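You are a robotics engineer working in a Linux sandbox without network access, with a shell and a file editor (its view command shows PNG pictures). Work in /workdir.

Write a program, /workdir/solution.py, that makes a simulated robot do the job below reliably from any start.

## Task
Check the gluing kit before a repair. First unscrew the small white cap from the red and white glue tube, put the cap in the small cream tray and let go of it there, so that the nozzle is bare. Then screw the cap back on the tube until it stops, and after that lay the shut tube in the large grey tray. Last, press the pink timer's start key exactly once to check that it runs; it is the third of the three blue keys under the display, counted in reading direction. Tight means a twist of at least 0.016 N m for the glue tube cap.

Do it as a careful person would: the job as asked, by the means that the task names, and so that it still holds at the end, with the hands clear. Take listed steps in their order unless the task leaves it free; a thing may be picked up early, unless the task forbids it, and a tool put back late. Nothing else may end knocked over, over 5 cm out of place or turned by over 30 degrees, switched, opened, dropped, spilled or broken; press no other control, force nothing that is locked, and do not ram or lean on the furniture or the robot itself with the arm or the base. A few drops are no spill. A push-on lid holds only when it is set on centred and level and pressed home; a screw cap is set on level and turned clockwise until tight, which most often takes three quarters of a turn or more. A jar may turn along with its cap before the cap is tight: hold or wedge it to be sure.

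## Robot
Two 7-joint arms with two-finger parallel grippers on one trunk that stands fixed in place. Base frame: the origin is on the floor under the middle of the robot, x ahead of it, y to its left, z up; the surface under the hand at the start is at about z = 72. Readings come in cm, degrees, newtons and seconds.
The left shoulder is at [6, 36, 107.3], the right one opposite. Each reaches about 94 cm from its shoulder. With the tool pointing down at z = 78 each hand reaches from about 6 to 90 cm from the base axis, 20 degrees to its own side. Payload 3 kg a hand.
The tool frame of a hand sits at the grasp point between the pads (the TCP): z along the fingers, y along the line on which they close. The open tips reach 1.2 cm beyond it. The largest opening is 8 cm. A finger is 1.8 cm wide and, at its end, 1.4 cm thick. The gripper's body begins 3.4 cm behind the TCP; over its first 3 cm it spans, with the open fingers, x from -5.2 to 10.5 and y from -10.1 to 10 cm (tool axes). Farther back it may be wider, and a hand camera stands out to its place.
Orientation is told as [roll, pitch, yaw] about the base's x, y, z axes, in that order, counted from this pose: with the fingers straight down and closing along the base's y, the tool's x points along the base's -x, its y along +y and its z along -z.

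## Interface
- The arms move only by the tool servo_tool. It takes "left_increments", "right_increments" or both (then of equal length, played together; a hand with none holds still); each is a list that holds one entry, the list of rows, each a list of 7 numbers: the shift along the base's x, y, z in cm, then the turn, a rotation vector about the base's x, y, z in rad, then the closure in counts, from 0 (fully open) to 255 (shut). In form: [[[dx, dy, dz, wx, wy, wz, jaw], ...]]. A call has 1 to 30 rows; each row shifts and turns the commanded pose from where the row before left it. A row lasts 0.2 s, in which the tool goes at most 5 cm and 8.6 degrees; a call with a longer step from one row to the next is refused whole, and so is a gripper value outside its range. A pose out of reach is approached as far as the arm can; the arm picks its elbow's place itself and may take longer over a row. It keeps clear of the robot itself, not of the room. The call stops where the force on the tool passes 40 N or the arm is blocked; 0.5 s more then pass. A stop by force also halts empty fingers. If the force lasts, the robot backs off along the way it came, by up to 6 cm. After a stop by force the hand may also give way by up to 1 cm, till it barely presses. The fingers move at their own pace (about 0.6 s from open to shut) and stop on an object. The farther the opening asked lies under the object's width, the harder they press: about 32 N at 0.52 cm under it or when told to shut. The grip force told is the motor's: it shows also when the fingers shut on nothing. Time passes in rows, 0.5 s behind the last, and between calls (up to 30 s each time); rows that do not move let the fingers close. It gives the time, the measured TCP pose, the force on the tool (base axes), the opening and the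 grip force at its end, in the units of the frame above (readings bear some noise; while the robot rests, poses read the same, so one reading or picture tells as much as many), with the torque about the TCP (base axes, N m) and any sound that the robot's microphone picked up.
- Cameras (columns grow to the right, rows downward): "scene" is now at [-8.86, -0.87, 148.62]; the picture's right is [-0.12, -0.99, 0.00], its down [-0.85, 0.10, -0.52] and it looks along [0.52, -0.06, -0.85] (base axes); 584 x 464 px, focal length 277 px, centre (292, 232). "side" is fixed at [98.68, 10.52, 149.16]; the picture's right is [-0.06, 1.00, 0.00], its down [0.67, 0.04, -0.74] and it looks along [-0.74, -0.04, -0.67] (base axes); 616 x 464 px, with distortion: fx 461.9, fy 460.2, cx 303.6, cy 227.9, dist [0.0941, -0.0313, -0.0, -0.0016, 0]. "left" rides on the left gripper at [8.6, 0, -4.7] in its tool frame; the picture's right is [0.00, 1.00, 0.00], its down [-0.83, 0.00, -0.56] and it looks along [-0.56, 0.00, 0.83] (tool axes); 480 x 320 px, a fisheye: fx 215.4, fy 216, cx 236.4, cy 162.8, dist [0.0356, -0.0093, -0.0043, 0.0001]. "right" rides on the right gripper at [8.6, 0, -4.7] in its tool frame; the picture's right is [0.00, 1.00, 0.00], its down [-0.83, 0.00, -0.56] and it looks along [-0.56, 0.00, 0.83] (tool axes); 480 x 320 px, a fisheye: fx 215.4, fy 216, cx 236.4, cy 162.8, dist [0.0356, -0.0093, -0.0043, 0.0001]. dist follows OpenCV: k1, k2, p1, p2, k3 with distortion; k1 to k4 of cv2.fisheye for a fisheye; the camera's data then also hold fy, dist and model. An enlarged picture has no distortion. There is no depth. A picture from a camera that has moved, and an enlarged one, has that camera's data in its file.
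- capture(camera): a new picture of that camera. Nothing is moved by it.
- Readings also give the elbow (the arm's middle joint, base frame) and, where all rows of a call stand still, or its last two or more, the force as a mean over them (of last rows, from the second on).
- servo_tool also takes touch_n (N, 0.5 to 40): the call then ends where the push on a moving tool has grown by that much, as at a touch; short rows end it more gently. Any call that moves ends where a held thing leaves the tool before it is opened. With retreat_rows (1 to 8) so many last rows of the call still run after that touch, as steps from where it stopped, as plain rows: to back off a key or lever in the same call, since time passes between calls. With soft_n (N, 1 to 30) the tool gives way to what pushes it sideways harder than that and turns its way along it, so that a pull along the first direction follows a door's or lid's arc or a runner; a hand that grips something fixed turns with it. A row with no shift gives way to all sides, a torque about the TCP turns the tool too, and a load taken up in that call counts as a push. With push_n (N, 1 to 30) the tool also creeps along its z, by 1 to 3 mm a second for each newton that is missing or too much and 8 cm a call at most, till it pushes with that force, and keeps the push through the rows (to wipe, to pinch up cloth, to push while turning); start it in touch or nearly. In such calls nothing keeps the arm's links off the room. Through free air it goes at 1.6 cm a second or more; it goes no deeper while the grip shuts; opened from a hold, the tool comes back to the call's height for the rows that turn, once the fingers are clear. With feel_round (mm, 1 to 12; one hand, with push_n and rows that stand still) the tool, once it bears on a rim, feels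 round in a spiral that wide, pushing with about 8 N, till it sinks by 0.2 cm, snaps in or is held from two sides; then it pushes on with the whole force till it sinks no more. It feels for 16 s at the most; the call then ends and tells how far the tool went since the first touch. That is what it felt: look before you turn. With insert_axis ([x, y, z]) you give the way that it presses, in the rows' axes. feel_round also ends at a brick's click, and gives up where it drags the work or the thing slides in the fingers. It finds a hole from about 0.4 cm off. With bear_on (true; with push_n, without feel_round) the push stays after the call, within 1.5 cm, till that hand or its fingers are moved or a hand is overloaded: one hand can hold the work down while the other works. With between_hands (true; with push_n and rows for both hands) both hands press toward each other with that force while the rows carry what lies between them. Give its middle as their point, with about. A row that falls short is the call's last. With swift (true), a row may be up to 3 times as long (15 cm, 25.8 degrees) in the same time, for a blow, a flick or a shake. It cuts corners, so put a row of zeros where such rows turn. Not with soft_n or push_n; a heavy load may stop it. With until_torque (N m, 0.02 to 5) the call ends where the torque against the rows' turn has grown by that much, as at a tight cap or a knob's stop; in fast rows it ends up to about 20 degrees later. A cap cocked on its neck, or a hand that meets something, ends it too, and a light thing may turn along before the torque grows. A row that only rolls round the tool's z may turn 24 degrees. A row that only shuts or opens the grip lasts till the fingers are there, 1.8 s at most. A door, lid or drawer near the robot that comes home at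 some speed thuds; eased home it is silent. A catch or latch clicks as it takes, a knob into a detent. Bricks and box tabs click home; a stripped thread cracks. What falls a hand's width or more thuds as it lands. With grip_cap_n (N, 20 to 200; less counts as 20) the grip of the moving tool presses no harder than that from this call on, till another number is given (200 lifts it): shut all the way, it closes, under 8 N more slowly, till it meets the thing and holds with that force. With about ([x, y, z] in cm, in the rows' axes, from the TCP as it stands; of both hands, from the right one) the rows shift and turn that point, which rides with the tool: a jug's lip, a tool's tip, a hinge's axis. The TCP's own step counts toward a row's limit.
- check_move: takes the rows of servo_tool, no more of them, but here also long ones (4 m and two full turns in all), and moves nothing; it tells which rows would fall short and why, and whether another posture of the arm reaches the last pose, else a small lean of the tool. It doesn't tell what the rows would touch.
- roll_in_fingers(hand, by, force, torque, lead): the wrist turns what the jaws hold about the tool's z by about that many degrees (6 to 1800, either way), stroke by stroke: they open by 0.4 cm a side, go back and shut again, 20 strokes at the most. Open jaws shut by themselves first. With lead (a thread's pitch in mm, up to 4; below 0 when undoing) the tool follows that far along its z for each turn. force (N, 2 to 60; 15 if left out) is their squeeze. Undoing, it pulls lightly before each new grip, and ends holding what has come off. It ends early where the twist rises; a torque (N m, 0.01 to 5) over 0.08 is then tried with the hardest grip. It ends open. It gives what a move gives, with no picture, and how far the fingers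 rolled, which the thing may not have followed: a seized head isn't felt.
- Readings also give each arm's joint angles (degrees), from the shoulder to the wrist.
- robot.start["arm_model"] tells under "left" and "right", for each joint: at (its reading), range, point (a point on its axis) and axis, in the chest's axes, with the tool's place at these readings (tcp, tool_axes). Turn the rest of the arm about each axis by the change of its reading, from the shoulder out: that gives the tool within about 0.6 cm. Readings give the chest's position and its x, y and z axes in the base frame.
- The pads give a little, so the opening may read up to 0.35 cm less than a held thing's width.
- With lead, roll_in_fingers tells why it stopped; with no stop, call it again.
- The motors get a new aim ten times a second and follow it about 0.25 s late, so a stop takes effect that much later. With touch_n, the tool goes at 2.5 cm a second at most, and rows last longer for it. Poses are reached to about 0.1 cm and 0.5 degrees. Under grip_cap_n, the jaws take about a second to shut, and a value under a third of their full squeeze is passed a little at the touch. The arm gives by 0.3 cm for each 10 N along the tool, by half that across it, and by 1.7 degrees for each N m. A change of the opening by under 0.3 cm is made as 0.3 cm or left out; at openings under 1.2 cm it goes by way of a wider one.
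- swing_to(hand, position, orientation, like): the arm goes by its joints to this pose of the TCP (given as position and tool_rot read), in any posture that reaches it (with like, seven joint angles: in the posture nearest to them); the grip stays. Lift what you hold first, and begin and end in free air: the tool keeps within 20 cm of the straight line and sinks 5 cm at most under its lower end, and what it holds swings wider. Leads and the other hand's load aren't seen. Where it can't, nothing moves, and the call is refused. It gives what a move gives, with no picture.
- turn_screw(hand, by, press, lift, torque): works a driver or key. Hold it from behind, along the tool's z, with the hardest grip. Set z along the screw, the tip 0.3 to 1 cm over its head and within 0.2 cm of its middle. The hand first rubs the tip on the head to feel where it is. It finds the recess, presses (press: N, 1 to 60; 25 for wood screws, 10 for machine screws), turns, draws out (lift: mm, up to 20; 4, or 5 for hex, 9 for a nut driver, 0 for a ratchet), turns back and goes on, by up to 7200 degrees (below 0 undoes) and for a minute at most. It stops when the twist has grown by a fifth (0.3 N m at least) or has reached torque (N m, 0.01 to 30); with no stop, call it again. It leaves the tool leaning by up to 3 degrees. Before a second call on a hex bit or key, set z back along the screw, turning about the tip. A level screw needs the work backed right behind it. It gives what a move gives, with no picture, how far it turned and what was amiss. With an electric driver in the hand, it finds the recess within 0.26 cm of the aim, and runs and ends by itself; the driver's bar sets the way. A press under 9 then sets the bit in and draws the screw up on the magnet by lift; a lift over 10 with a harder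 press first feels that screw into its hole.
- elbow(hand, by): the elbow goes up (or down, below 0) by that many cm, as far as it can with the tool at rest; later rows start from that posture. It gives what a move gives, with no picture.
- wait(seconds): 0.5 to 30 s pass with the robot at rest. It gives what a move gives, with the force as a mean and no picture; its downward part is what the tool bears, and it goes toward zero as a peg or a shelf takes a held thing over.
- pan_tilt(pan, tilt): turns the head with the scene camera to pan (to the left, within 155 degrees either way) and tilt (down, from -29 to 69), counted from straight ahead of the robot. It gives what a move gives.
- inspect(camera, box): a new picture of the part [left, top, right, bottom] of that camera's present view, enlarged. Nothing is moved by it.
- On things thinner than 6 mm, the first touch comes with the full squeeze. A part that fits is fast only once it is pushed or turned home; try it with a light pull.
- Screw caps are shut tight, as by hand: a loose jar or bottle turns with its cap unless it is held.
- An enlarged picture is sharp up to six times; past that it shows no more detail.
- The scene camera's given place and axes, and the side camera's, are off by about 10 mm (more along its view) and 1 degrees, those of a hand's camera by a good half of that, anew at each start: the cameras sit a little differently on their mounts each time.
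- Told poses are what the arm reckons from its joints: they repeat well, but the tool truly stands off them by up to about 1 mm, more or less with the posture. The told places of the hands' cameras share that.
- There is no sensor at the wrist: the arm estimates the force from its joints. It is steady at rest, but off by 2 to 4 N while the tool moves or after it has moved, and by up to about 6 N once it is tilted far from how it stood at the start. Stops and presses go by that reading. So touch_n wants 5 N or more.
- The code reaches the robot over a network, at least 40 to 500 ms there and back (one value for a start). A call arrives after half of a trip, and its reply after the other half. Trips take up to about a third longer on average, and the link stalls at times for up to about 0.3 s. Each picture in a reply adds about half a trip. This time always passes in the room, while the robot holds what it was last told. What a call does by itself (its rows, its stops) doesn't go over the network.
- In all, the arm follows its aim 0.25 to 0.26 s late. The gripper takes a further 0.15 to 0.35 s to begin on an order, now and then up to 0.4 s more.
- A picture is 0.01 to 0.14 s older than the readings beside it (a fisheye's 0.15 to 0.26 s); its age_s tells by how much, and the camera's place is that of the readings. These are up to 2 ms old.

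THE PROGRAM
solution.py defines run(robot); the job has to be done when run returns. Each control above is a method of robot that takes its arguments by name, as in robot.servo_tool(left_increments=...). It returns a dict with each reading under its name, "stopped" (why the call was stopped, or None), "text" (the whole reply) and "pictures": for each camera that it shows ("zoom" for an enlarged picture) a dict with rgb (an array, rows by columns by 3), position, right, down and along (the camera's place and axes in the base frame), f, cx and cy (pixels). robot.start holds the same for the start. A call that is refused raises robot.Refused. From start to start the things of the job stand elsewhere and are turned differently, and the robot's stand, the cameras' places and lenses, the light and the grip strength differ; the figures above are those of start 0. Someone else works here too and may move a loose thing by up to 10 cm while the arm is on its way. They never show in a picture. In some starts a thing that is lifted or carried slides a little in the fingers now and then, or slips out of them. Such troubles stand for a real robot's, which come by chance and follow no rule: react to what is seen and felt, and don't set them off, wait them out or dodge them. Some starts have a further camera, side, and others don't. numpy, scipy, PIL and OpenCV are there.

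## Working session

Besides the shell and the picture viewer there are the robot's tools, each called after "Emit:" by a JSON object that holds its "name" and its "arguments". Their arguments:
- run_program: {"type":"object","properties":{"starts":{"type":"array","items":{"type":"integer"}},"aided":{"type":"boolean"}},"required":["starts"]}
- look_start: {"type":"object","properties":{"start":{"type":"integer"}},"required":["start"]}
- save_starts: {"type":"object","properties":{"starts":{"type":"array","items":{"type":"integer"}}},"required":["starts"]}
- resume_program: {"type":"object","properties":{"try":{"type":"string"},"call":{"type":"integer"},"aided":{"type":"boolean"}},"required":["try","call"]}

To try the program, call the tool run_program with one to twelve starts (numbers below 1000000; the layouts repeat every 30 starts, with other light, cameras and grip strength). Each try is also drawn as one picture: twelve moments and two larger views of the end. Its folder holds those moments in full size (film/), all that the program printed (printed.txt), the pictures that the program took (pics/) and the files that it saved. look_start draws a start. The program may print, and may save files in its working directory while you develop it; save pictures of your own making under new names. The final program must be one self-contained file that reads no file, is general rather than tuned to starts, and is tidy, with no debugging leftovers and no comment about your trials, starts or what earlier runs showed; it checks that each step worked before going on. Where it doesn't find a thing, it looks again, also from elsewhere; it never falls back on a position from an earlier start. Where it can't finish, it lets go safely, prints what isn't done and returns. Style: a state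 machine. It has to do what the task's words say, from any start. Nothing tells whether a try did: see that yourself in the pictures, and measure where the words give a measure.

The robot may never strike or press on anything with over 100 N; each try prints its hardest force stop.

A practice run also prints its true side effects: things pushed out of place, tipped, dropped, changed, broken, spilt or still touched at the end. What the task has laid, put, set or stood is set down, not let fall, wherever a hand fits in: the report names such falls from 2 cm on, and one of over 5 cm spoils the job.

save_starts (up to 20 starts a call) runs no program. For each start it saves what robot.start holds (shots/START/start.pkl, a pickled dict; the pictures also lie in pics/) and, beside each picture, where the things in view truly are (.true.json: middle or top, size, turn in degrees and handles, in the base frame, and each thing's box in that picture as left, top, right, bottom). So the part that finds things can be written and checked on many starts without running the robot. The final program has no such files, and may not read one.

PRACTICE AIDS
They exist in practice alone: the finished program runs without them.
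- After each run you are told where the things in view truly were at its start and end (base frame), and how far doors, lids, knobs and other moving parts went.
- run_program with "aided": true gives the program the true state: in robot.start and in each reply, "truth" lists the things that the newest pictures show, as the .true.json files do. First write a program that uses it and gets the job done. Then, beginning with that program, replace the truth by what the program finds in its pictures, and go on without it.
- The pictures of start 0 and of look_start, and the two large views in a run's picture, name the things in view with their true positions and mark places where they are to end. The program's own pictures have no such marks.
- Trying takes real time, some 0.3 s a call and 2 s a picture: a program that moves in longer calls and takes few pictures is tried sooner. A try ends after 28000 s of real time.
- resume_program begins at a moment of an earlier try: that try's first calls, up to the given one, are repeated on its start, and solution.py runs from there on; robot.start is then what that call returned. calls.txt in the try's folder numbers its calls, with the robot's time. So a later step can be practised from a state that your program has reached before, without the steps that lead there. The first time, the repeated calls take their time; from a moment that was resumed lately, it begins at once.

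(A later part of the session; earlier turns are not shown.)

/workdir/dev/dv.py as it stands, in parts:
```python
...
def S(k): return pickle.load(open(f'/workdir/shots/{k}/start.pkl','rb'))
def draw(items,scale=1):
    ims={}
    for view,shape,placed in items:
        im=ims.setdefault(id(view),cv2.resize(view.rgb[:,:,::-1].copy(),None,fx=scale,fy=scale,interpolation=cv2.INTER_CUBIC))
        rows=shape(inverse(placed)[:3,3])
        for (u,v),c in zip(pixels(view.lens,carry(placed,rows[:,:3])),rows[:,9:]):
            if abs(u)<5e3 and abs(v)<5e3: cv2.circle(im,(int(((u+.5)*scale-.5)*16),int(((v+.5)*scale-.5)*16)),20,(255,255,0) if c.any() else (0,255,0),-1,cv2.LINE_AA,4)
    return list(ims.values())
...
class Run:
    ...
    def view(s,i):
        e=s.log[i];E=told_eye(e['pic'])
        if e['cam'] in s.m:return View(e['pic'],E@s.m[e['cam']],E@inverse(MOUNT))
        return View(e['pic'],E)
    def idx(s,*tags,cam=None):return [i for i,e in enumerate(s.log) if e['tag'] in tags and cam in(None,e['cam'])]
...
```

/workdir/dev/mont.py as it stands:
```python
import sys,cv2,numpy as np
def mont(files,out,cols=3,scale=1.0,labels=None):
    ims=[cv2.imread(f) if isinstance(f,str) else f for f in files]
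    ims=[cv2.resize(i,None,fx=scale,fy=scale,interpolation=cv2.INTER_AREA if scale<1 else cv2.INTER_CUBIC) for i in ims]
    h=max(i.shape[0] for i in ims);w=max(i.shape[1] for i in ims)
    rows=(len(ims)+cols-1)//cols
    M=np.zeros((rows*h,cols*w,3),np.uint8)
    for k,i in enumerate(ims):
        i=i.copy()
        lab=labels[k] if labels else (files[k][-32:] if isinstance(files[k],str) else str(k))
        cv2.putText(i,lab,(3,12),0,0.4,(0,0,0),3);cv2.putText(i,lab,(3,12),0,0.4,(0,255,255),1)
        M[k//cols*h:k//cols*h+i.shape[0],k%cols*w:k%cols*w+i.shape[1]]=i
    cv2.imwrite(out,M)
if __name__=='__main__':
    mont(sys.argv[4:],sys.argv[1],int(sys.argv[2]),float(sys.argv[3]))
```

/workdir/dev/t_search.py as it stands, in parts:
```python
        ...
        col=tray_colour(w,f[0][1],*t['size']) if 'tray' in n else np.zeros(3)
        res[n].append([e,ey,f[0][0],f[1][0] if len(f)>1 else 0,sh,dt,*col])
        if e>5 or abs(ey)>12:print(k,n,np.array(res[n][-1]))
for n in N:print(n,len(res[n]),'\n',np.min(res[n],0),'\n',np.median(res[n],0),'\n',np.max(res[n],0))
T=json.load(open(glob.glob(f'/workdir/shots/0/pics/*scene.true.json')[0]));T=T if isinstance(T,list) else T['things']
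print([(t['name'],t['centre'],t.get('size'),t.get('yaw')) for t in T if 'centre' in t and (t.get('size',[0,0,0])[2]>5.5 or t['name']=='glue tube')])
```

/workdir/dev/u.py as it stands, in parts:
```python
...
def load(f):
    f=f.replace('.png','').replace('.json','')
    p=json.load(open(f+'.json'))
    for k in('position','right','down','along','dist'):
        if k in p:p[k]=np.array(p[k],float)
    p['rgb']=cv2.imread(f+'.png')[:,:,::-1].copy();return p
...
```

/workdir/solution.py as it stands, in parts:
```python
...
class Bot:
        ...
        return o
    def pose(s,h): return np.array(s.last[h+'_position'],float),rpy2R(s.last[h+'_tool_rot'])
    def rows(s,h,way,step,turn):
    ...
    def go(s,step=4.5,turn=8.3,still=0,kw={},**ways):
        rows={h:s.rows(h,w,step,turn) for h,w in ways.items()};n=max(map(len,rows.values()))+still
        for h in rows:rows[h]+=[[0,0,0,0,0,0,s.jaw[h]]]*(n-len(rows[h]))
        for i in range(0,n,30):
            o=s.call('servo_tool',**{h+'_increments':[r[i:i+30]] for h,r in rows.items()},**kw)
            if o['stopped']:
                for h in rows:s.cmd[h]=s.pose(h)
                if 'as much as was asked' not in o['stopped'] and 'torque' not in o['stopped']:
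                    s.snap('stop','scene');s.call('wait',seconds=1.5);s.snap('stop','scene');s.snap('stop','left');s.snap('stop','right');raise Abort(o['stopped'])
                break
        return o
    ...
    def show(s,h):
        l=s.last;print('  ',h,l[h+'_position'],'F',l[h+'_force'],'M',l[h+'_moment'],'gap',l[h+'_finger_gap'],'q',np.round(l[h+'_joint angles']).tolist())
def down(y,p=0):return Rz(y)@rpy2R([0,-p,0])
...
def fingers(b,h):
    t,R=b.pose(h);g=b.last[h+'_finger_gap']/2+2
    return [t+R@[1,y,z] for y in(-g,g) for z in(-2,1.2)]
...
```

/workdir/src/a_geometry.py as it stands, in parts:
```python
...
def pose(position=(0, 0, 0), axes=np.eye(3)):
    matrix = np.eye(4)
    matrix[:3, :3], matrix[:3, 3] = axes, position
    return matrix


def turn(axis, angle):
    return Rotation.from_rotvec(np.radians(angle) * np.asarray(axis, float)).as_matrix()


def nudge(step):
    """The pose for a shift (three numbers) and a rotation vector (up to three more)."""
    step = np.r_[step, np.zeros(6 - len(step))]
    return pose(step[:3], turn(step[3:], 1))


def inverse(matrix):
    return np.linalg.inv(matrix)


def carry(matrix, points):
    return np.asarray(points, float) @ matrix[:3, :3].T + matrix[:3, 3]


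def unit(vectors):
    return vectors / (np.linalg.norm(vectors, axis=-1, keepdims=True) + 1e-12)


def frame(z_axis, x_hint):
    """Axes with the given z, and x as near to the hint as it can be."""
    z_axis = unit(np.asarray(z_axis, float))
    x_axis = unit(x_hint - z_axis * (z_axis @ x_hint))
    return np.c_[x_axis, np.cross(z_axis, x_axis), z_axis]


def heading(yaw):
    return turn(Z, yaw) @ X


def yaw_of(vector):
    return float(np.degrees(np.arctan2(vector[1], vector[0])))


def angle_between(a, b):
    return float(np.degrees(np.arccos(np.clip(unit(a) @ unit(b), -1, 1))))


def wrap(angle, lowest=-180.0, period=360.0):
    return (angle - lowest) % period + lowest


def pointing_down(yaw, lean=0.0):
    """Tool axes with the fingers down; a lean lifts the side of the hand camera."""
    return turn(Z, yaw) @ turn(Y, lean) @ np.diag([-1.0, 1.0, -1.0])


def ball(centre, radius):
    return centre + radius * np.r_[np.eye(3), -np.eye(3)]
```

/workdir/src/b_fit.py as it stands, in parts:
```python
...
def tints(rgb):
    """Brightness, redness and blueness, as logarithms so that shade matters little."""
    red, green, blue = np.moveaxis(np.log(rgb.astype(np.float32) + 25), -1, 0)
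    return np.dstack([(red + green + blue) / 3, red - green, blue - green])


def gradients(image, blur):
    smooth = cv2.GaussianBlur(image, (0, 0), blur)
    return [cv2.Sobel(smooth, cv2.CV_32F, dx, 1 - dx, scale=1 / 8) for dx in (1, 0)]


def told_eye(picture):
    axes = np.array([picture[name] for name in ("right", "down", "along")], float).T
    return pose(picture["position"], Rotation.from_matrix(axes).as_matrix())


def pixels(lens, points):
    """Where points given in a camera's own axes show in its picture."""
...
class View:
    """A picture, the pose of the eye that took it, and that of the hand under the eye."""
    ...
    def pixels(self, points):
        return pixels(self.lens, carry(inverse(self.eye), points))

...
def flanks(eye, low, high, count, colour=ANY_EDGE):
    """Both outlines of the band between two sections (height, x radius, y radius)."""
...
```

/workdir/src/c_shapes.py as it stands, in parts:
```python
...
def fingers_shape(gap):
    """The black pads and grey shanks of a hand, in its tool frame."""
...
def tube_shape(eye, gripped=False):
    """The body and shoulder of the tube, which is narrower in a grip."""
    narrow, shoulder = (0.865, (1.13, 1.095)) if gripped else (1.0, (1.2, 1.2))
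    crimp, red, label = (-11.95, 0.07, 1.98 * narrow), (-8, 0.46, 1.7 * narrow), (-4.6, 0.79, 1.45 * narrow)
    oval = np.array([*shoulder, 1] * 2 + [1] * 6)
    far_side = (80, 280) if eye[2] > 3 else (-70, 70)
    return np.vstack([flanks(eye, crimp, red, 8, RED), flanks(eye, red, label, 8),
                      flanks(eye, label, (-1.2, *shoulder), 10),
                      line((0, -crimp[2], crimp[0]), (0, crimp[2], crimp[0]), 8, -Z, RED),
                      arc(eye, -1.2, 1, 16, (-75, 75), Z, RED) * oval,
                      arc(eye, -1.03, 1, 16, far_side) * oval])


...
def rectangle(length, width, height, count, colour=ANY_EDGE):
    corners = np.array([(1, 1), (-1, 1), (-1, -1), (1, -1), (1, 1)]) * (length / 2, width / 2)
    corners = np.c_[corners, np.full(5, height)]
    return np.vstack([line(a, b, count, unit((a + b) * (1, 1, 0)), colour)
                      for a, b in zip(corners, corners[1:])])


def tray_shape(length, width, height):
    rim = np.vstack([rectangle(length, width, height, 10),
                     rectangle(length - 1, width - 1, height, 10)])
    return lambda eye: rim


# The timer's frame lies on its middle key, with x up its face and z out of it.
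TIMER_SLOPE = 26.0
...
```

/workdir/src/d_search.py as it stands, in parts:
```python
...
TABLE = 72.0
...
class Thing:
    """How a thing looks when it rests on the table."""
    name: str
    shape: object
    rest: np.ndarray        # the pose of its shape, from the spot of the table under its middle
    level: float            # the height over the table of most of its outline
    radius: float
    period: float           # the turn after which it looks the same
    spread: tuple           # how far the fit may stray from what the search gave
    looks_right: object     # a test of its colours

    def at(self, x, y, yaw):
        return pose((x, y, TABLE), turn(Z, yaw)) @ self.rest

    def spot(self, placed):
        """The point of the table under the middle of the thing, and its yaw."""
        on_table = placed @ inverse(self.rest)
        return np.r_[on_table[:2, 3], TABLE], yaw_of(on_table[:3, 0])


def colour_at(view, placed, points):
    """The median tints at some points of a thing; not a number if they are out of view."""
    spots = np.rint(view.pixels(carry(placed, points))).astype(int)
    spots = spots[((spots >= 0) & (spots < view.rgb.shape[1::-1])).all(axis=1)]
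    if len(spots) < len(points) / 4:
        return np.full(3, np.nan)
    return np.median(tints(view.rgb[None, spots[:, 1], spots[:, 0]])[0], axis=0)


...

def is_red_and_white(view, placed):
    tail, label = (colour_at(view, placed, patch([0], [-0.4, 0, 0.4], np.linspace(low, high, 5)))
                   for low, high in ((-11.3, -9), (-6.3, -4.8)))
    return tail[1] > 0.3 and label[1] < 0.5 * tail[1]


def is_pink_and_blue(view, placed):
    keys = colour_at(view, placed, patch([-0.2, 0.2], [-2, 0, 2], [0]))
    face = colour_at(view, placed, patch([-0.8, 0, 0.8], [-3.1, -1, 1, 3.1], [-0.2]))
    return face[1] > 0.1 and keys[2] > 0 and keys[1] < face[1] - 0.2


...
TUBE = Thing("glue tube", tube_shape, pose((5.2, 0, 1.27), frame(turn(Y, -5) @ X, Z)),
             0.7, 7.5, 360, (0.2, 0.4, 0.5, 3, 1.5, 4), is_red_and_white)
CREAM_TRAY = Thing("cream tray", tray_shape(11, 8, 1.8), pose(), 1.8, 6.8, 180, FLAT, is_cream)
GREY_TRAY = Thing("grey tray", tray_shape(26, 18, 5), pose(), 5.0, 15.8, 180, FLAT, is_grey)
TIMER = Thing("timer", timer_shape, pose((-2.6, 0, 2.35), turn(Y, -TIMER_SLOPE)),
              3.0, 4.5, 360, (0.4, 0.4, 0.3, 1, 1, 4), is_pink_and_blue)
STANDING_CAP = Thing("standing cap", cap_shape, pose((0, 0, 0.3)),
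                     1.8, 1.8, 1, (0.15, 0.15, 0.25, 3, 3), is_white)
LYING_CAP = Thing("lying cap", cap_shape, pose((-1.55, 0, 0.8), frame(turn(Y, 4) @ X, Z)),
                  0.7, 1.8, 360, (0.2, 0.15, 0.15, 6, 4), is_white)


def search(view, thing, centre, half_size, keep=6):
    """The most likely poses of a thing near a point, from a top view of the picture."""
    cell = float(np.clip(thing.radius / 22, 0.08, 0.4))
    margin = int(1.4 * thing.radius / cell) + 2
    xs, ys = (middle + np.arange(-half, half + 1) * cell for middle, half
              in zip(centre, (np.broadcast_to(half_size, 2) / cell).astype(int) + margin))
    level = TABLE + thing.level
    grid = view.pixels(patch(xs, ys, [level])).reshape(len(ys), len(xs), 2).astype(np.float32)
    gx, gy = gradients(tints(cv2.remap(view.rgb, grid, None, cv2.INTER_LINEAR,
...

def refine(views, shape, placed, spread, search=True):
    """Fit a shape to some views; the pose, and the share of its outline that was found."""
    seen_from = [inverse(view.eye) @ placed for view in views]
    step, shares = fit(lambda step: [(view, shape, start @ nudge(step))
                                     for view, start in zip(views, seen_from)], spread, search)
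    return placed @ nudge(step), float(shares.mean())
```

```bash
cd /workdir; python3 - <<'E'
s=open('src/c_shapes.py').read()
a=s.index('def tray_shape');b=s.index("# The timer's frame")
s=s[:a]+'''def tray_shape(length, width, height, colour=ANY_EDGE):
    """The rim of a tray and, for each wall, the foot that can be seen."""
    rim, inner_rim, foot, inner_foot = (
        rectangle(length - less, width - less, z, 9, tint) for less, z, tint in
        ((0, height, colour), (1, height, ANY_EDGE), (0, 0, colour), (1, 0.3, ANY_EDGE)))

    def shape(eye):
        facing = ((eye - foot[:, :3]) * foot[:, 6:9]).sum(axis=1) > 0
        return np.vstack([rim[~facing], inner_foot[~facing], inner_rim, foot[facing]])
    return shape


'''+s[b:]
open('src/c_shapes.py','w').write(s)
s=open('src/d_search.py').read()
a=s.index('def colour_at');b=s.index("def is_red_and_white")
s=s[:a]+'''def tints_at(view, placed, points):
    """The tints at some points of a thing; not a number if most are out of view."""
    spots = np.rint(view.pixels(carry(placed, points))).astype(int)
    spots = spots[((spots >= 0) & (spots < view.rgb.shape[1::-1])).all(axis=1)]
    if len(spots) < len(points) / 4:
        return np.full((1, 3), np.nan)
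    return tints(view.rgb[None, spots[:, 1], spots[:, 0]])[0]


def colour_at(view, placed, points):
    return np.median(tints_at(view, placed, points), axis=0)


def patch(xs, ys, zs):
    return np.array(np.meshgrid(xs, ys, zs), float).reshape(3, -1).T


def tray_colour(view, placed, length, width, height):
    """How a tray differs from the table round it: in brightness, in blueness, in gaudiness."""
    inside = patch(np.linspace(-0.4, 0.4, 9) * length, np.linspace(-0.4, 0.4, 7) * width, [height])
    round_it = rectangle(length + 3 + height, width + 3 + height, 0, 12)[:, :3]
    difference = tints_at(view, placed, inside) - colour_at(view, placed, round_it)
    bright, _, blue = np.median(difference, axis=0)
    return bright, blue, np.percentile(np.hypot(difference[:, 1], difference[:, 2]), 65)


def is_cream(view, placed):
    bright, blue, gaudy = tray_colour(view, placed, 11, 8, 1.8)
    return bright > -0.3 and blue > -0.05 and gaudy < 0.2


def is_grey(view, placed):
    bright, blue, gaudy = tray_colour(view, placed, 26, 18, 5)
    return bright < 0.15 and blue > 0.02 and gaudy < 0.35


'''+s[b:]
s=s.replace("return face[1] > 0.1 and keys[2] > 0 and keys[1] < face[1] - 0.2","return face[1] > 0.1 and keys[1] < face[1] - 0.1 and keys[2] > face[2] - 0.1")
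s=s.replace("tray_shape(26, 18, 5), pose()","tray_shape(26, 18, 5, DARK), pose()")
a=s.index('def search');b=s.index("def refine")
s=s[:a]+'''def edge_fields(view, xs, ys, level):
    """Edge directions in a top view: of any edge, of brightness and of redness."""
    grid = view.pixels(patch(xs, ys, [level])).reshape(len(ys), len(xs), 2).astype(np.float32)
    top = cv2.remap(view.rgb, grid, None, cv2.INTER_LINEAR, borderMode=cv2.BORDER_REPLICATE)
    gx, gy = gradients(tints(top), 1.0)
    slope = (gx + 1j * gy) * ((grid > 0) & (grid < view.rgb.shape[1::-1])).all(axis=2)[..., None]
    doubled = (slope ** 2).sum(axis=2)
    faint = max(0.025, 2 * float(np.median(abs(doubled))) ** 0.5)
    fields = [doubled / (abs(doubled) + faint ** 2)]
    fields += [slope[..., i] / np.hypot(abs(slope[..., i]), 2 * faint) for i in (0, 1)]
    return [[cv2.GaussianBlur(part.astype(np.float32), (0, 0), 1.0) for part in (f.real, f.imag)]
            for f in fields]


def search_tile(view, thing, centre, half_size):
    """Scores and poses of the best matches of a thing's outline in a small part of the table."""
    cell = float(np.clip(thing.radius / 22, 0.08, 0.4))
    margin, half = int(1.5 * thing.radius / cell) + 2, int(half_size / cell)
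    xs, ys = (middle + cell * np.arange(-half - margin, half + margin + 1) for middle in centre[:2])
    level, eye, size = TABLE + thing.level, view.eye[:3, 3], 2 * half + 1
    fields = edge_fields(view, xs, ys, level)
    steps = max(1, round(np.radians(thing.period) * thing.radius / cell / 4))
    best, best_yaw = np.full((size, size), -1.0, np.float32), np.zeros((size, size))
    for yaw in np.arange(steps) * thing.period / steps:
        placed = thing.at(centre[0], centre[1], yaw)
        rows = thing.shape(carry(inverse(placed), eye))

        def cast(points):
            rays = carry(placed, points) - eye
            flat = eye + rays * (level - eye[2]) / rays[:, 2:] - centre
            return (flat[:, 0] + 1j * flat[:, 1]) / cell

        spots = cast(rows[:, :3])
        normals = 1j * (cast(rows[:, :3] + 0.01 * rows[:, 3:6]) - spots)
        way_out = cast(rows[:, :3] + 0.01 * rows[:, 6:9]) - spots
        normals *= np.sign((normals.conj() * way_out).real + 1e-12) / (abs(normals) + 1e-12)
        sign = rows[:, 9] + rows[:, 10]
        wanted = np.where(sign == 0, normals ** 2, -2 * sign * normals)
        kinds = (abs(rows[:, 9]) + 2 * abs(rows[:, 10])).astype(int)
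        corners = np.rint(np.c_[spots.imag, spots.real]).clip(-margin, margin).astype(int) + margin
        score = np.zeros_like(best)
        for (row, column), kind, direction in zip(corners, kinds, wanted.tolist()):
            for field, weight in zip(fields[kind], (direction.real, direction.imag)):
                score += weight / len(rows) * field[row:row + size, column:column + size]
        best_yaw[score > best] = yaw
        best = np.maximum(best, score)

    found = []
    for _ in range(6):
        row, column = np.unravel_index(best.argmax(), best.shape)
        found.append((float(best[row, column]),
                      thing.at(xs[column + margin], ys[row + margin], best_yaw[row, column])))
        cv2.circle(best, (int(column), int(row)), int(0.5 * thing.radius / cell), -1, -1)
    return found


def search(view, thing, centre, half_size):
    """Scores and poses of what looks like the thing round a point, the best first."""
    largest = 0.17 * (view.eye[2, 3] - TABLE) * (2 if thing.level < 1 else 1)
    half_size = np.broadcast_to(half_size, 2)
    counts = np.ceil(half_size / largest).astype(int)
    xs, ys = (middle + half * ((2 * np.arange(count) + 1) / count - 1)
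              for middle, half, count in zip(centre, half_size, counts))
    found = [match for tile in patch(xs, ys, [TABLE])
             for match in search_tile(view, thing, tile, max(half_size / counts))]
    found.sort(key=lambda match: -match[0])
    return [match for match in found[:24] if thing.looks_right(view, match[1])]


'''+s[b:]
open('src/d_search.py','w').write(s)
s=open('dev/t_search.py').read()
s=s.replace("f[1][0] if len(f)>1 else 0","max([0]+[a for a,b in f if np.linalg.norm(th.spot(b)[0]-c)>th.radius])")
s=s[:s.index("T=json.load(open(glob.glob(f'/workdir/shots/0")]
open('dev/t_search.py','w').write(s)
E
python3 dev/t_search.py
```

```text
5 screw tray [ 36.376 -60.412   0.63    0.541   0.581   0.256   0.149   0.14    0.186]
6 scrap tray [ 9.982 -0.387  0.416  0.387  0.41   0.398 -0.217  0.109  0.118]
7 scrap tray [12.166 -7.71   0.41   0.342  0.308  0.405 -0.16   0.024  0.111]
11 scrap tray [ 5.632  0.387  0.415  0.366  0.371  0.388 -0.186  0.118  0.13 ]
12 glue tube [  6.422 169.714   0.81    0.508   0.467   0.358   0.      0.      0.   ]
12 scrap tray [ 16.589 -15.516   0.333   0.29    0.261   0.388  -0.206   0.021   0.088]
16 scrap tray [ 52.777 -59.968   0.341   0.327   0.32    0.385  -0.025   0.021   0.03 ]
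18 scrap tray [13.582 -8.516  0.361  0.351  0.299  0.4    0.038  0.052  0.115]
19 scrap tray [ 6.261 -1.097  0.357  0.     0.331  0.392 -0.292  0.098  0.109]
20 scrap tray [ 59.153 -43.935   0.378   0.311   0.26    0.389  -0.145   0.021   0.127]
21 scrap tray [ 7.788  1.806  0.419  0.     0.434  0.389 -0.183  0.112  0.121]
23 screw tray [5.657 1.353 0.59  0.522 0.732 0.251 0.263 0.046 0.057]
23 scrap tray [13.003  1.581  0.442  0.283  0.429  0.385 -0.191  0.117  0.129]
23 pink kitchen timer [5.101 0.    1.144 0.443 0.372 0.665 0.    0.    0.   ]
27 scrap tray [10.249 12.097  0.364  0.     0.28   0.378 -0.036  0.075  0.111]
28 scrap tray [ 5.842  0.903  0.408  0.     0.455  0.372 -0.207  0.088  0.101]
29 scrap tray [ 6.429 -2.903  0.424  0.287  0.472  0.369 -0.299  0.103  0.114]
glue tube 30 
 [ 0.224 -5.143  0.751  0.     0.334  0.336  0.     0.     0.   ] 
 [ 1.535 -5.143  0.826  0.     0.4    0.351  0.     0.     0.   ] 
 [  6.422 169.714   0.873   0.584   0.468   0.367   0.      0.      0.   ]
screw tray 29 
 [  0.232 -60.412   0.474   0.363   0.526   0.244   0.053   0.034   0.046] 
 [1.364 1.294 0.578 0.394 0.641 0.254 0.253 0.05  0.055] 
 [36.376  7.118  0.652  0.541  0.732  0.265  0.358  0.14   0.186]
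scrap tray 29 
 [  0.4   -59.968   0.333   0.      0.26    0.369  -0.299   0.021   0.03 ] 
 [ 2.864 -0.484  0.692  0.309  0.675  0.389 -0.145  0.117  0.126] 
 [59.153 12.097  1.045  0.532  0.889  0.414  0.115  0.127  0.135]
pink kitchen timer 30 
 [0.159 0.    0.682 0.    0.196 0.662 0.    0.    0.   ] 
 [1.878 0.    1.125 0.407 0.376 0.684 0.    0.    0.   ] 
 [5.101 0.    1.45  0.605 0.611 0.701 0.    0.    0.   ]
```

```bash
cd /workdir; python3 - <<'E'
exec(open('/workdir/dev/dv.py').read())
ims=[]
for k,th in((5,CREAM_TRAY),(6,GREY_TRAY),(7,GREY_TRAY),(12,TUBE),(16,GREY_TRAY),(19,GREY_TRAY),(20,GREY_TRAY),(28,GREY_TRAY)):
    p=S(k)['pictures']['scene'];w=View(p,told_eye(p));f=search(w,th,np.array([55,-5,72.]),(30,50))
    im=draw([(w,th.shape,inverse(w.eye)@f[0][1])],2)[0];c=w.pixels([[55,-15,72]])[0]*2
    ims.append(im[int(c[1]-150):int(c[1]+150),int(c[0]-250):int(c[0]+230)])
mont(ims,'v/m1.png',4,1)
E
```

```text
(no output)
```

View /workdir/v/m1.png

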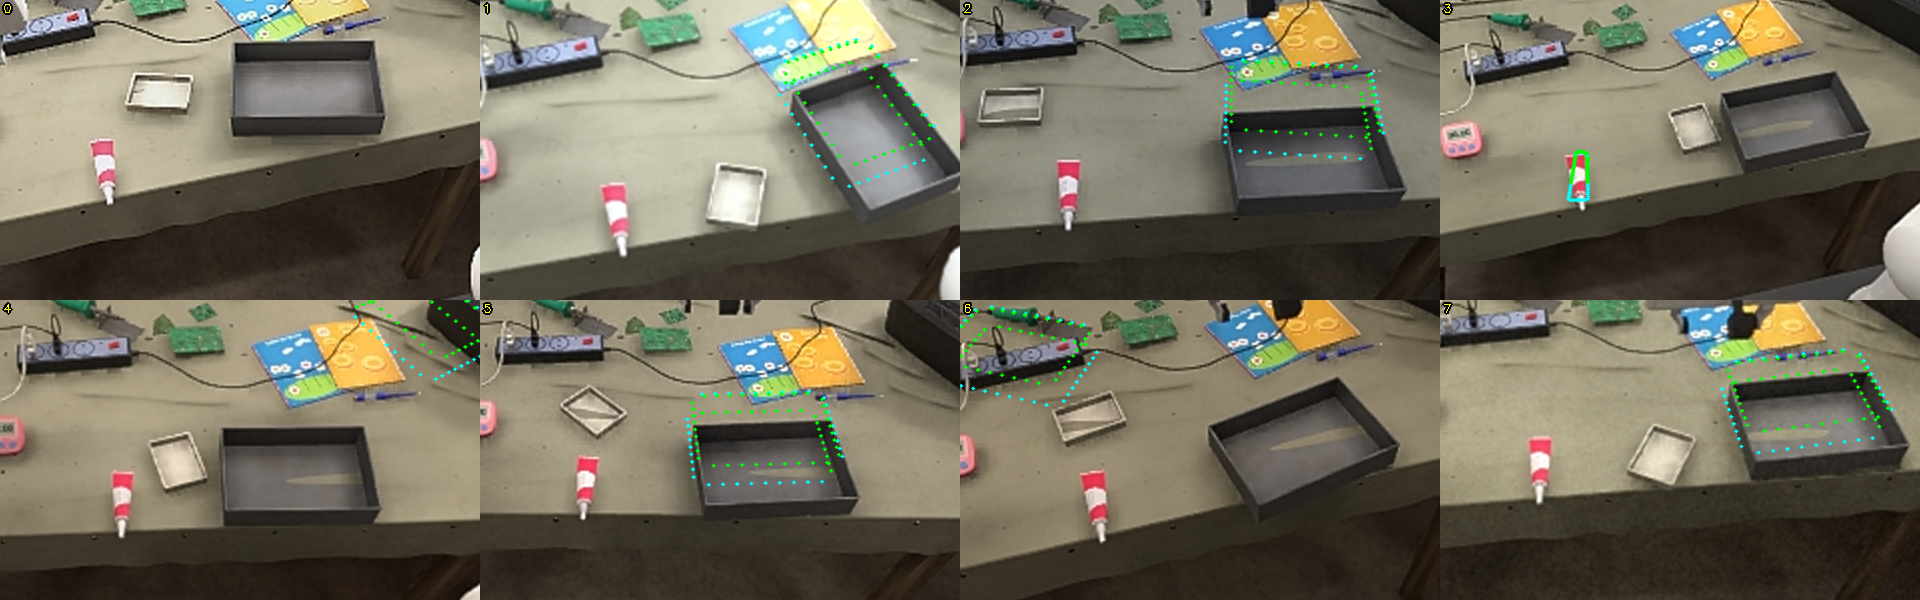

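```bash
cd /workdir; python3 - <<'E'
s=open('src/d_search.py').read()
s=s.replace('''    round_it = rectangle(length + 3 + height, width + 3 + height, 0, 12)[:, :3]
    difference = tints_at(view, placed, inside) - colour_at(view, placed, round_it)
''','''    round_it = tints_at(view, placed, rectangle(length + 3 + height, width + 3 + height, 0, 12)[:, :3])
    table = np.median(round_it[np.argsort(round_it[:, 0])[len(round_it) // 2:]], axis=0)
    difference = tints_at(view, placed, inside) - table
''')
s=s.replace("gaudy < 0.2\n","gaudy < 0.15\n").replace("return bright < 0.15 and blue > 0.02","return bright < 0.2 and blue > 0.02")
s=s.replace("    radius: float\n","    radius: float\n    cell: float             # the fineness of the search\n")
s=s.replace("0.7, 7.5, 360,","0.7, 7.0, 0.22, 360,").replace("1.8, 6.8, 180","1.8, 6.8, 0.25, 180").replace("5.0, 15.8, 180","5.0, 15.8, 0.4, 180").replace("3.0, 4.5, 360","2.8, 4.5, 0.25, 360").replace("1.8, 1.8, 1,","1.8, 1.8, 0.08, 1,").replace("0.7, 1.8, 360","0.7, 1.8, 0.1, 360")
s=s.replace("    cell = float(np.clip(thing.radius / 22, 0.08, 0.4))\n","    cell = thing.cell\n")
open('src/d_search.py','w').write(s)
s=open('src/c_shapes.py').read()
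s=s.replace('''    crimp, red, label = (-11.95, 0.07, 1.98 * narrow), (-8, 0.46, 1.7 * narrow), (-4.6, 0.79, 1.45 * narrow)
''','''    crimp, tail = (-11.95, 0.07, 1.98 * narrow), (-8, 0.46, 1.7 * narrow)
    label, top = np.array((-4.6, 0.79, 1.45 * narrow)), np.array((-1.2, *shoulder))
''').replace('''flanks(eye, crimp, red, 8, RED), flanks(eye, red, label, 8),
                      flanks(eye, label, (-1.2, *shoulder), 10),''','''flanks(eye, crimp, tail, 8, RED), flanks(eye, tail, label, 7),
                      flanks(eye, label, (label + top) / 2, 4),
                      flanks(eye, (label + top) / 2, top, 6, RED),''')
open('src/c_shapes.py','w').write(s)
E
python3 dev/t_search.py
cat > dev/t_near.py <<'E'
exec(open('/workdir/dev/dv.py').read())
CASES=[('survey','glue tube',TUBE,-90),('survey','screw tray',CREAM_TRAY,0),('survey','scrap tray',GREY_TRAY,0),('survey','pink kitchen timer',TIMER,90),('tube_far','glue tube',TUBE,-90),('tube_near','glue tube',TUBE,-90),('tray_far','screw tray',CREAM_TRAY,0),('tray_near','screw tray',CREAM_TRAY,0),('standing','glue tube cap',STANDING_CAP,0),('grey_far','scrap tray',GREY_TRAY,0),('grey_near','scrap tray',GREY_TRAY,0),('timer_far','pink kitchen timer',TIMER,90),('timer_near','pink kitchen timer',TIMER,90),('stop','glue tube cap',LYING_CAP,-90)]
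RS=[Run(f'013_start{r}') for r in(30,33,39,56)]
for tag,n,th,dy in CASES:
  for R in RS:
    for i in R.idx(tag):
        t=R.log[i]['known'][n];w=R.view(i);c0=np.array([*t['centre'][:2],72.])
        if tag=='stop' and R.log[i]['cam']=='right':continue
        t0=time.time();f=search(w,th,c0+[2,-2,0],12 if tag!='survey' else (30,50));dt=time.time()-t0
        if not f:print(tag,n,R.name[-2:],'none');continue
        pl,sh=refine([w],th.shape,f[0][1],th.spread);c,y=th.spot(pl)
        print(tag,th.name,R.name[-2:],(c-c0)[:2].round(2),round(wrap(y-t['yaw']-dy,-th.period/2,th.period)),'sc %.2f 2nd %.2f sh %.2f dt %.1f'%(f[0][0],max([0]+[a for a,b in f if np.linalg.norm(th.spot(b)[0]-c)>th.radius]),sh,dt),np.array(tray_colour(w,pl,*t['size'])) if 'tray' in n else '')
E
python3 dev/t_near.py
```

```text
12 scrap tray [ 5.818  1.903  0.776  0.29   0.663  0.383 -0.085  0.099  0.105]
23 screw tray [5.689 1.857 0.562 0.329 0.724 0.368 0.214 0.04  0.053]
23 scrap tray [ 6.685  1.581  0.765  0.283  0.604  0.401 -0.234  0.129  0.137]
23 pink kitchen timer [5.056 0.    1.208 0.41  0.37  0.507 0.    0.    0.   ]
glue tube 30 
 [0.263 0.    0.903 0.    0.312 0.78  0.    0.    0.   ] 
 [1.609 0.    1.021 0.    0.402 0.823 0.    0.    0.   ] 
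 [4.919 0.    1.072 0.    0.465 0.91  0.    0.    0.   ]
screw tray 29 
 [ 0.224 -6.429  0.482  0.28   0.552  0.342  0.058  0.034  0.038] 
 [1.458 0.286 0.566 0.361 0.651 0.358 0.214 0.047 0.053] 
 [5.689 3.714 0.657 0.429 0.732 0.381 0.289 0.066 0.082]
scrap tray 29 
 [ 0.361 -3.29   0.673  0.     0.602  0.379 -0.411  0.099  0.105] 
 [ 1.78  -0.387  0.921  0.319  0.782  0.392 -0.29   0.123  0.13 ] 
 [ 6.685  2.903  1.045  0.532  0.889  0.414 -0.063  0.13   0.137]
pink kitchen timer 30 
 [0.25  0.    0.728 0.    0.198 0.471 0.    0.    0.   ] 
 [1.803 0.    1.156 0.405 0.375 0.494 0.    0.    0.   ] 
 [5.056 0.    1.438 0.547 0.594 0.512 0.    0.    0.   ]
survey glue tube 30 [-0.3   0.28] 0 sc 1.11 2nd 0.36 sh 0.59 dt 0.8 
survey glue tube 33 [-2.08  2.01] 1 sc 1.04 2nd 0.31 sh 0.54 dt 0.8 
survey glue tube 39 [1.67 0.38] 0 sc 1.04 2nd 0.33 sh 0.57 dt 0.8 
survey glue tube 56 [-0.13 -0.33] 0 sc 1.02 2nd 0.38 sh 0.52 dt 0.8 
survey cream tray 30 [-0.7  -0.56] 0 sc 0.58 2nd 0.42 sh 0.65 dt 0.4 [0.259 0.056 0.061]
survey cream tray 33 [-2.53  2.37] -2 sc 0.51 2nd 0.39 sh 0.58 dt 0.4 [0.223 0.035 0.038]
survey cream tray 39 [1.51 0.14] 1 sc 0.60 2nd 0.37 sh 0.68 dt 0.4 [0.217 0.054 0.065]
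survey cream tray 56 [-0.4  -0.43] -2 sc 0.67 2nd 0.36 sh 0.80 dt 0.3 [0.255 0.044 0.048]
survey grey tray 30 [-1.02  0.66] -1 sc 0.84 2nd 0.50 sh 0.70 dt 0.4 [-0.317  0.121  0.126]
survey grey tray 33 [-2.96  2.68] -1 sc 0.94 2nd 0.53 sh 0.73 dt 0.4 [-0.258  0.123  0.128]
survey grey tray 39 [ 1.77 -0.26] -1 sc 0.84 2nd 0.46 sh 0.67 dt 0.4 [-0.277  0.126  0.129]
survey grey tray 56 [ 0.01 -0.93] -1 sc 0.90 2nd 0.46 sh 0.69 dt 0.4 [-0.247  0.116  0.122]
survey timer 30 [-0.27  0.23] 0 sc 1.46 2nd 0.60 sh 0.78 dt 0.5 
survey timer 33 [-2.03  1.81] -1 sc 1.47 2nd 0.58 sh 0.82 dt 0.5 
survey timer 39 [1.98 0.95] 1 sc 1.31 2nd 0.41 sh 0.72 dt 0.5 
survey timer 56 [-0.29 -0.09] 0 sc 1.43 2nd 0.48 sh 0.78 dt 0.5 
tube_far glue tube 30 [ 0.05 -0.12] 0 sc 1.21 2nd 0.45 sh 0.82 dt 0.3 
tube_far glue tube 33 [0.12 0.03] 0 sc 1.22 2nd 0.37 sh 0.81 dt 0.3 
tube_far glue tube 39 [0.15 0.03] 0 sc 1.18 2nd 0.38 sh 0.86 dt 0.3 
tube_far glue tube 56 [0.07 0.06] 1 sc 1.20 2nd 0.43 sh 0.81 dt 0.3 
tube_near glue tube 30 [ 0.07 -0.11] 0 sc 1.24 2nd 0.45 sh 0.88 dt 1.3 
tube_near glue tube 33 [0.03 0.11] 1 sc 1.20 2nd 0.47 sh 0.88 dt 1.2 
tube_near glue tube 39 [ 0.14 -0.06] 0 sc 1.24 2nd 0.47 sh 0.89 dt 1.2 
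tube_near glue tube 56 [0.09 0.06] 1 sc 1.22 2nd 0.43 sh 0.85 dt 1.2 
tray_far cream tray 33 [-0.45  0.13] 1 sc 0.68 2nd 0.26 sh 0.62 dt 0.4 [0.031 0.06  0.06 ]
tray_far cream tray 39 [ 0.03 -0.11] 1 sc 0.67 2nd 0.28 sh 0.63 dt 0.4 [-0.128  0.052  0.06 ]
tray_far cream tray 56 [-0.26  0.02] 0 sc 0.69 2nd 0.20 sh 0.64 dt 0.4 [-0.014  0.06   0.069]
tray_near cream tray 33 [ 0.64 -0.16] -1 sc 0.34 2nd 0.27 sh 0.33 dt 1.0 [-0.148  0.059  0.072]
tray_near cream tray 39 [13.73  0.19] 10 sc 0.44 2nd 0.38 sh 0.23 dt 1.2 [-0.003  0.005  0.014]
tray_near cream tray 56 [-0.29 -0.02] 0 sc 0.40 2nd 0.38 sh 0.43 dt 1.2 [-0.551  0.033  0.045]
standing standing cap 33 [-0.04 -0.16] 0 sc 0.48 2nd 0.44 sh 0.59 dt 0.1 
standing standing cap 33 [-0.09 -0.35] 0 sc 0.43 2nd 0.37 sh 0.63 dt 0.1 
standing standing cap 39 [-0.11 -0.1 ] 0 sc 0.48 2nd 0.40 sh 0.60 dt 0.1 
standing standing cap 39 [-0.1  -0.14] 0 sc 0.57 2nd 0.35 sh 0.74 dt 0.1 
standing standing cap 56 [ 5.81 -4.88] 0 sc 0.42 2nd 0.29 sh 0.26 dt 0.1 
standing standing cap 56 [-0.06  0.14] 0 sc 0.54 2nd 0.43 sh 0.64 dt 0.1 
grey_far grey tray 33 [-1.91 10.15] -3 sc 0.18 2nd 0.00 sh 0.25 dt 0.2 [-0.291  0.14   0.155]
grey_far grey tray 39 [-6.01  2.11] 89 sc 0.26 2nd 0.12 sh 0.41 dt 0.2 [-0.233  0.121  0.15 ]
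grey_far grey tray 56 [13.42 -5.98] -15 sc 0.07 2nd 0.04 sh 0.05 dt 0.2 [-0.122  0.107  0.119]
grey_near grey tray 33 [3.95 5.48] -82 sc 0.31 2nd 0.00 sh 0.15 dt 0.9 [-0.402  0.111  0.118]
grey_near grey tray 39 [-4.6  0.3] 89 sc 0.32 2nd 0.00 sh 0.30 dt 0.9 [-0.046  0.086  0.112]
grey_near grey tray 56 [-3.86 -1.99] -89 sc 0.32 2nd 0.00 sh 0.24 dt 0.9 [-0.057  0.005  0.069]
timer_far timer 33 [-0.15 -0.09] 0 sc 1.62 2nd 0.83 sh 0.92 dt 0.4 
timer_far timer 39 [-0.04 -0.1 ] 0 sc 1.62 2nd 0.82 sh 0.89 dt 0.4 
timer_far timer 56 [-0.1   0.11] 0 sc 1.59 2nd 0.82 sh 0.90 dt 0.4 
timer_near timer 33 [-0.14 -0.11] 0 sc 1.34 2nd 0.64 sh 0.73 dt 1.0 
timer_near timer 39 [-0.03 -0.15] 0 sc 1.36 2nd 0.61 sh 0.67 dt 1.3 
timer_near timer 56 [-0.08  0.06] 0 sc 1.33 2nd 0.64 sh 0.72 dt 1.0 
stop lying cap 30 [-0.67  0.31] 169 sc 0.57 2nd 0.50 sh 0.43 dt 0.1 
stop lying cap 30 [-0.68  0.31] 168 sc 0.58 2nd 0.51 sh 0.40 dt 0.1 
stop lying cap 30 [-0.23 -0.13] 170 sc 0.50 2nd 0.49 sh 0.46 dt 0.2 
```

```bash
cd /workdir; cat > src/e_rig.py <<'E'

# ----------------------------------------------------------------- the robot

HANDS = LEFT, RIGHT = "left", "right"
SHOULDER = {LEFT: np.array([6.0, 36.0]), RIGHT: np.array([6.0, -36.0])}
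MIRROR = {LEFT: -1, RIGHT: 1}
TIP = 1.2               # the finger tips reach so far beyond the tool's origin
GRIP_FORCE = 20


class Setback(Exception):
    """A step did not work; it may be tried again."""


class Slipped(Setback):
    """What a hand held has left its fingers."""

    def __init__(self, hand):
        super().__init__(f"the {hand} hand lost what it held")
        self.hand = hand


def yaw_and_lean(tool):
    return yaw_of(tool[:3, 1]) - 90, float(np.degrees(np.arctan2(tool[2, 0], -tool[2, 2])))


class Rig:
    """The robot, with its latest readings, its commanded poses and its cameras' true mounts."""

    def __init__(self, robot):
        self.robot = robot
        self.reading = dict(robot.start)
        self.lenses = dict(robot.start["pictures"])
        self.mount = dict.fromkeys(HANDS, MOUNT)
        self.least_gap = dict.fromkeys(HANDS)       # set while a hand holds something
        self.opening = {hand: self.gap(hand) for hand in HANDS}
        self.aim = {hand: told_eye(self.lenses[hand]) @ inverse(MOUNT) for hand in HANDS}
        self.bias = {hand: self.reading[hand + "_position"] - self.aim[hand][:3, 3] for hand in HANDS}

    def call(self, control, **arguments):
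        reply = getattr(self.robot, control)(**arguments)
        if LEFT + "_position" in reply:
            self.reading = reply
        return reply

    def tool(self, hand):
        axes = Rotation.from_euler("xyz", self.reading[hand + "_tool_rot"], degrees=True).as_matrix()
        return pose(self.reading[hand + "_position"] - self.bias[hand], axes @ pointing_down(0))

    def gap(self, hand):
        return self.reading[hand + "_finger_gap"]

    def force(self, hand):
        return np.array(self.reading.get(hand + "_mean force", self.reading[hand + "_force"]))

    def wrist(self, hand):
        return self.reading[hand + "_joint angles"][6]

    def rows(self, hand, way, step, swing):
        rows = []
        for goal in way:
            shift = goal[:3, 3] - self.aim[hand][:3, 3]
            twist = Rotation.from_matrix(goal[:3, :3] @ self.aim[hand][:3, :3].T).as_rotvec()
            count = int(np.ceil(max(np.linalg.norm(shift) / step,
                                    np.degrees(np.linalg.norm(twist)) / swing, 1)))
            rows += [np.r_[shift, twist] / count] * count
            self.aim[hand] = goal
        return rows

    def move(self, ways, step=4.5, swing=8.3, still=0, **options):
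        """Lead hands through lists of poses; tells whether a touch ended the move."""
        rows = {hand: self.rows(hand, way, step, swing) for hand, way in ways.items()}
        count = max(max(map(len, rows.values())) + still, 1)
        for hand in rows:
            jaw = float(np.clip(255 * (1 - self.opening[hand] / 8), 0, 255))
            rows[hand] = [[*map(float, row), jaw]
                          for row in rows[hand] + [np.zeros(6)] * (count - len(rows[hand]))]
        for first in range(0, count, 30):
            lists = {hand + "_increments": [some[first:first + 30]] for hand, some in rows.items()}
            try:
                stopped = self.call("servo_tool", **lists, **options)["stopped"]
            except self.robot.Refused as refusal:
                stopped = f"refused ({refusal})"
            if stopped:
                self.call("wait", seconds=0.5)
                self.aim.update({hand: self.tool(hand) for hand in rows})
            self.check_holds()
            if stopped and "touch_n" in options and "as much as was asked" in stopped:
                return True
            if stopped:
                raise Setback(f"the move was stopped: {stopped}")
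        for hand in rows:
            miss = inverse(self.aim[hand]) @ self.tool(hand)
            if np.linalg.norm(miss[:3, 3]) > 1.5 or Rotation.from_matrix(miss[:3, :3]).magnitude() > 0.1:
                self.aim[hand] = self.tool(hand)
                raise Setback(f"the {hand} arm fell short of its aim")
        return False

    def check_holds(self):
        for hand, least in self.least_gap.items():
            if least and self.gap(hand) < least:
                self.least_gap[hand] = None
                raise Slipped(hand)

    def open(self, hand, opening):
        self.least_gap[hand], self.opening[hand] = None, opening
        self.move({hand: []}, grip_cap_n=GRIP_FORCE)

    def grasp(self, hand, least, most):
        """Shut the fingers gently; tells whether they hold something of the expected width."""
        self.open(hand, 0)
        if self.gap(hand) > most:
            self.call("wait", seconds=1)
        if least < self.gap(hand) < most:
            self.least_gap[hand] = 0.6 * least
        return self.least_gap[hand] is not None

    def easy_yaw(self, hand, position, yaw, period=360):
        """Of the yaws that count as the same, the one nearest to the middle of the wrist's range."""
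        middle = yaw_of(position[:2] - SHOULDER[hand]) + 45 * MIRROR[hand]
        return wrap(yaw, middle - period / 2, period)

    def route(self, hand, *stops):
        """Poses through stops (position, yaw, lean) that turn the way the wrist can go."""
        here, (yaw, lean) = self.aim[hand][:3, 3], yaw_and_lean(self.aim[hand])
        by_wrist = yaw_of(here[:2] - SHOULDER[hand]) - MIRROR[hand] * self.wrist(hand)
        last, way = np.r_[here, wrap(yaw, by_wrist - 180), lean], []
        for position, yaw, lean in stops:
            stop = np.r_[position, yaw, lean]
            count = int(max(abs(stop - last)[3:]) // 60) + 1
            way += [pose(point[:3], pointing_down(*point[3:]))
                    for point in np.linspace(last, stop, count + 1)[1:]]
            last = stop
        return way

    def go(self, hand, position, yaw, lean=0.0, **options):
        return self.move({hand: self.route(hand, (position, yaw, lean))}, **options)

    def shift(self, hand, by, **options):
        return self.move({hand: [pose(by) @ self.aim[hand]]}, **options)

    def rise(self, hand, height):
        if self.aim[hand][2, 3] < height - 0.1:
            self.shift(hand, (height - self.aim[hand][2, 3]) * Z, step=3)

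    def spin(self, hand, angle, lead=0.0, swing=23, still=0):
        """Roll a downward hand anticlockwise, seen from above; it rises by the lead each turn."""
        angles = np.linspace(0, angle, int(abs(angle) // 100) + 2)[1:]
        way = [self.aim[hand] @ nudge((0, 0, -lead * a / 360, 0, 0, -a)) for a in angles]
        self.move({hand: way}, swing=swing, still=still)

    def lower_until_borne(self, hand, depth):
        """Go down in short steps till the hand feels a rest; tells whether it did."""
        unloaded = self.force(hand)[2]
        for _ in range(int(np.ceil(depth / 0.15))):
            self.shift(hand, -0.15 * Z, still=2)
            if self.force(hand)[2] > unloaded + 2.5:
                return True
            unloaded = min(unloaded, self.force(hand)[2])
        return False

    def look(self, camera, points=None):
        """A view of a camera, enlarged to show the given points."""
        if points is None:
            picture = self.lenses[camera] = self.call("capture", camera=camera)["pictures"][camera]
        else:
            lens = self.lenses[camera]
            eye = self.tool(camera) @ self.mount[camera] if camera in HANDS else told_eye(lens)
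            spots = pixels(lens, carry(inverse(eye), points))
            size = np.array(np.shape(lens["rgb"])[1::-1])
            half = np.clip(np.ptp(spots, axis=0).max() / 2 + 6, 28, size.min() / 2 - 1)
            middle = np.clip((spots.min(axis=0) + spots.max(axis=0)) / 2, half, size - half)
            box = [int(value) for value in (*(middle - half), *(middle + half))]
            picture = self.call("inspect", camera=camera, box=box)["pictures"]["zoom"]
        if camera not in HANDS:
            return View(picture, told_eye(picture))
        tool = told_eye(picture) @ inverse(MOUNT)
        return View(picture, tool @ self.mount[camera], tool)

    def calibrate(self):
        """Find how each hand's camera truly sits, from where it shows the empty fingers."""
        shots = {hand: [] for hand in HANDS}
        for opening in (2.4, 6.5):
            self.opening.update(dict.fromkeys(HANDS, opening))
            self.move({hand: [] for hand in HANDS})
            self.call("wait", seconds=0.5)
            for hand in HANDS:
                reach = opening / 2 + 2.4
                corners = carry(self.tool(hand), patch([-1, 1], [-reach, reach], [-1.5, 1.8]))
                shots[hand].append((self.look(hand, corners), fingers_shape(self.gap(hand))))
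        for hand in HANDS:
            step, shares = fit(lambda step: [(view, shape, inverse(MOUNT @ nudge(step)))
                                             for view, shape in shots[hand]], MOUNT_SPREAD)
            if shares.mean() < 0.45:
                raise Setback(f"the {hand} camera does not show its fingers clearly")
            self.mount[hand] = MOUNT @ nudge(step)

E
cat > src/f_job.py <<'E'

# ------------------------------------------------------------------- the job
# The right hand holds the tube upright; the left hand works the cap from above.

WORKSPACE = np.array([55.0, -5.0, TABLE]), (30, 50)     # its middle and its half size
PARKED = {LEFT: (np.array([42.0, 40.0, 100.0]), 0, 0), RIGHT: (np.array([42.0, -32.0, 104.0]), 40, 0)}
HOLD_HEIGHT = 89.0
OVER_TUBE = 99.5            # the left hand passes over the held tube at this height
TUBE_GRASP = np.array([0.45, 0, -3.0])      # where the tool takes the tube, in the tube's frame
CAP_GRASP = 1.7             # how far over its mouth the tool takes an upright cap
CAP_WIDTHS = 0.55, 1.6
NECK_TOP = 0.18             # the mouth's height when the cap is caught on top of the neck
THREAD_TOP = -0.24          # its height when the cap sits on the start of the thread
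PITCH = 0.2
WRIST_RANGE = -195, 105
FREE_TURN = 470             # so far a cap can be screwed on before it may come to its stop
TIGHT = 0.07                # the twist in N m at which the cap counts as tight


class State(Enum):
    SURVEY = auto()
    FETCH_TUBE = auto()
    UNSCREW = auto()
    STOW_CAP = auto()
    FETCH_CAP = auto()
    SEAT_CAP = auto()
    TIGHTEN = auto()
    LAY_TUBE = auto()
    PRESS_START = auto()
    DONE = auto()


class Cap(Enum):
    SHUT = auto()           # on the tube, to be unscrewed
    UPRIGHT = auto()        # held along the fingers
    CROSSWISE = auto()      # held by its sides, across the fingers
    BY_ITS_ENDS = auto()
    LOOSE = auto()          # in the tray, or wherever it fell
    ON_NECK = auto()
    TIGHT = auto()


def upright(position, axis=Z):
    return pose(position, frame(axis, X if abs(axis[0]) < 0.9 else Y))


def tilted_to(placed, axis, pivot):
    """A move of the world about a pivot that brings the z axis of a pose onto an axis."""
    hinge = unit(np.cross(placed[:3, 2], axis))
    return pose(pivot, turn(hinge, angle_between(placed[:3, 2], axis))) @ pose(-pivot)


def depth_inside(placed, length, width, points):
    """How far points lie inside a rectangle on the table; below 0 for those outside."""
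    over = abs(carry(inverse(placed), points)[..., :2]) - (length / 2, width / 2)
    return -np.linalg.norm(np.maximum(over, 0), axis=-1) - np.minimum(over.max(axis=-1), 0)


class Job:
    def __init__(self, robot):
        self.rig = Rig(robot)
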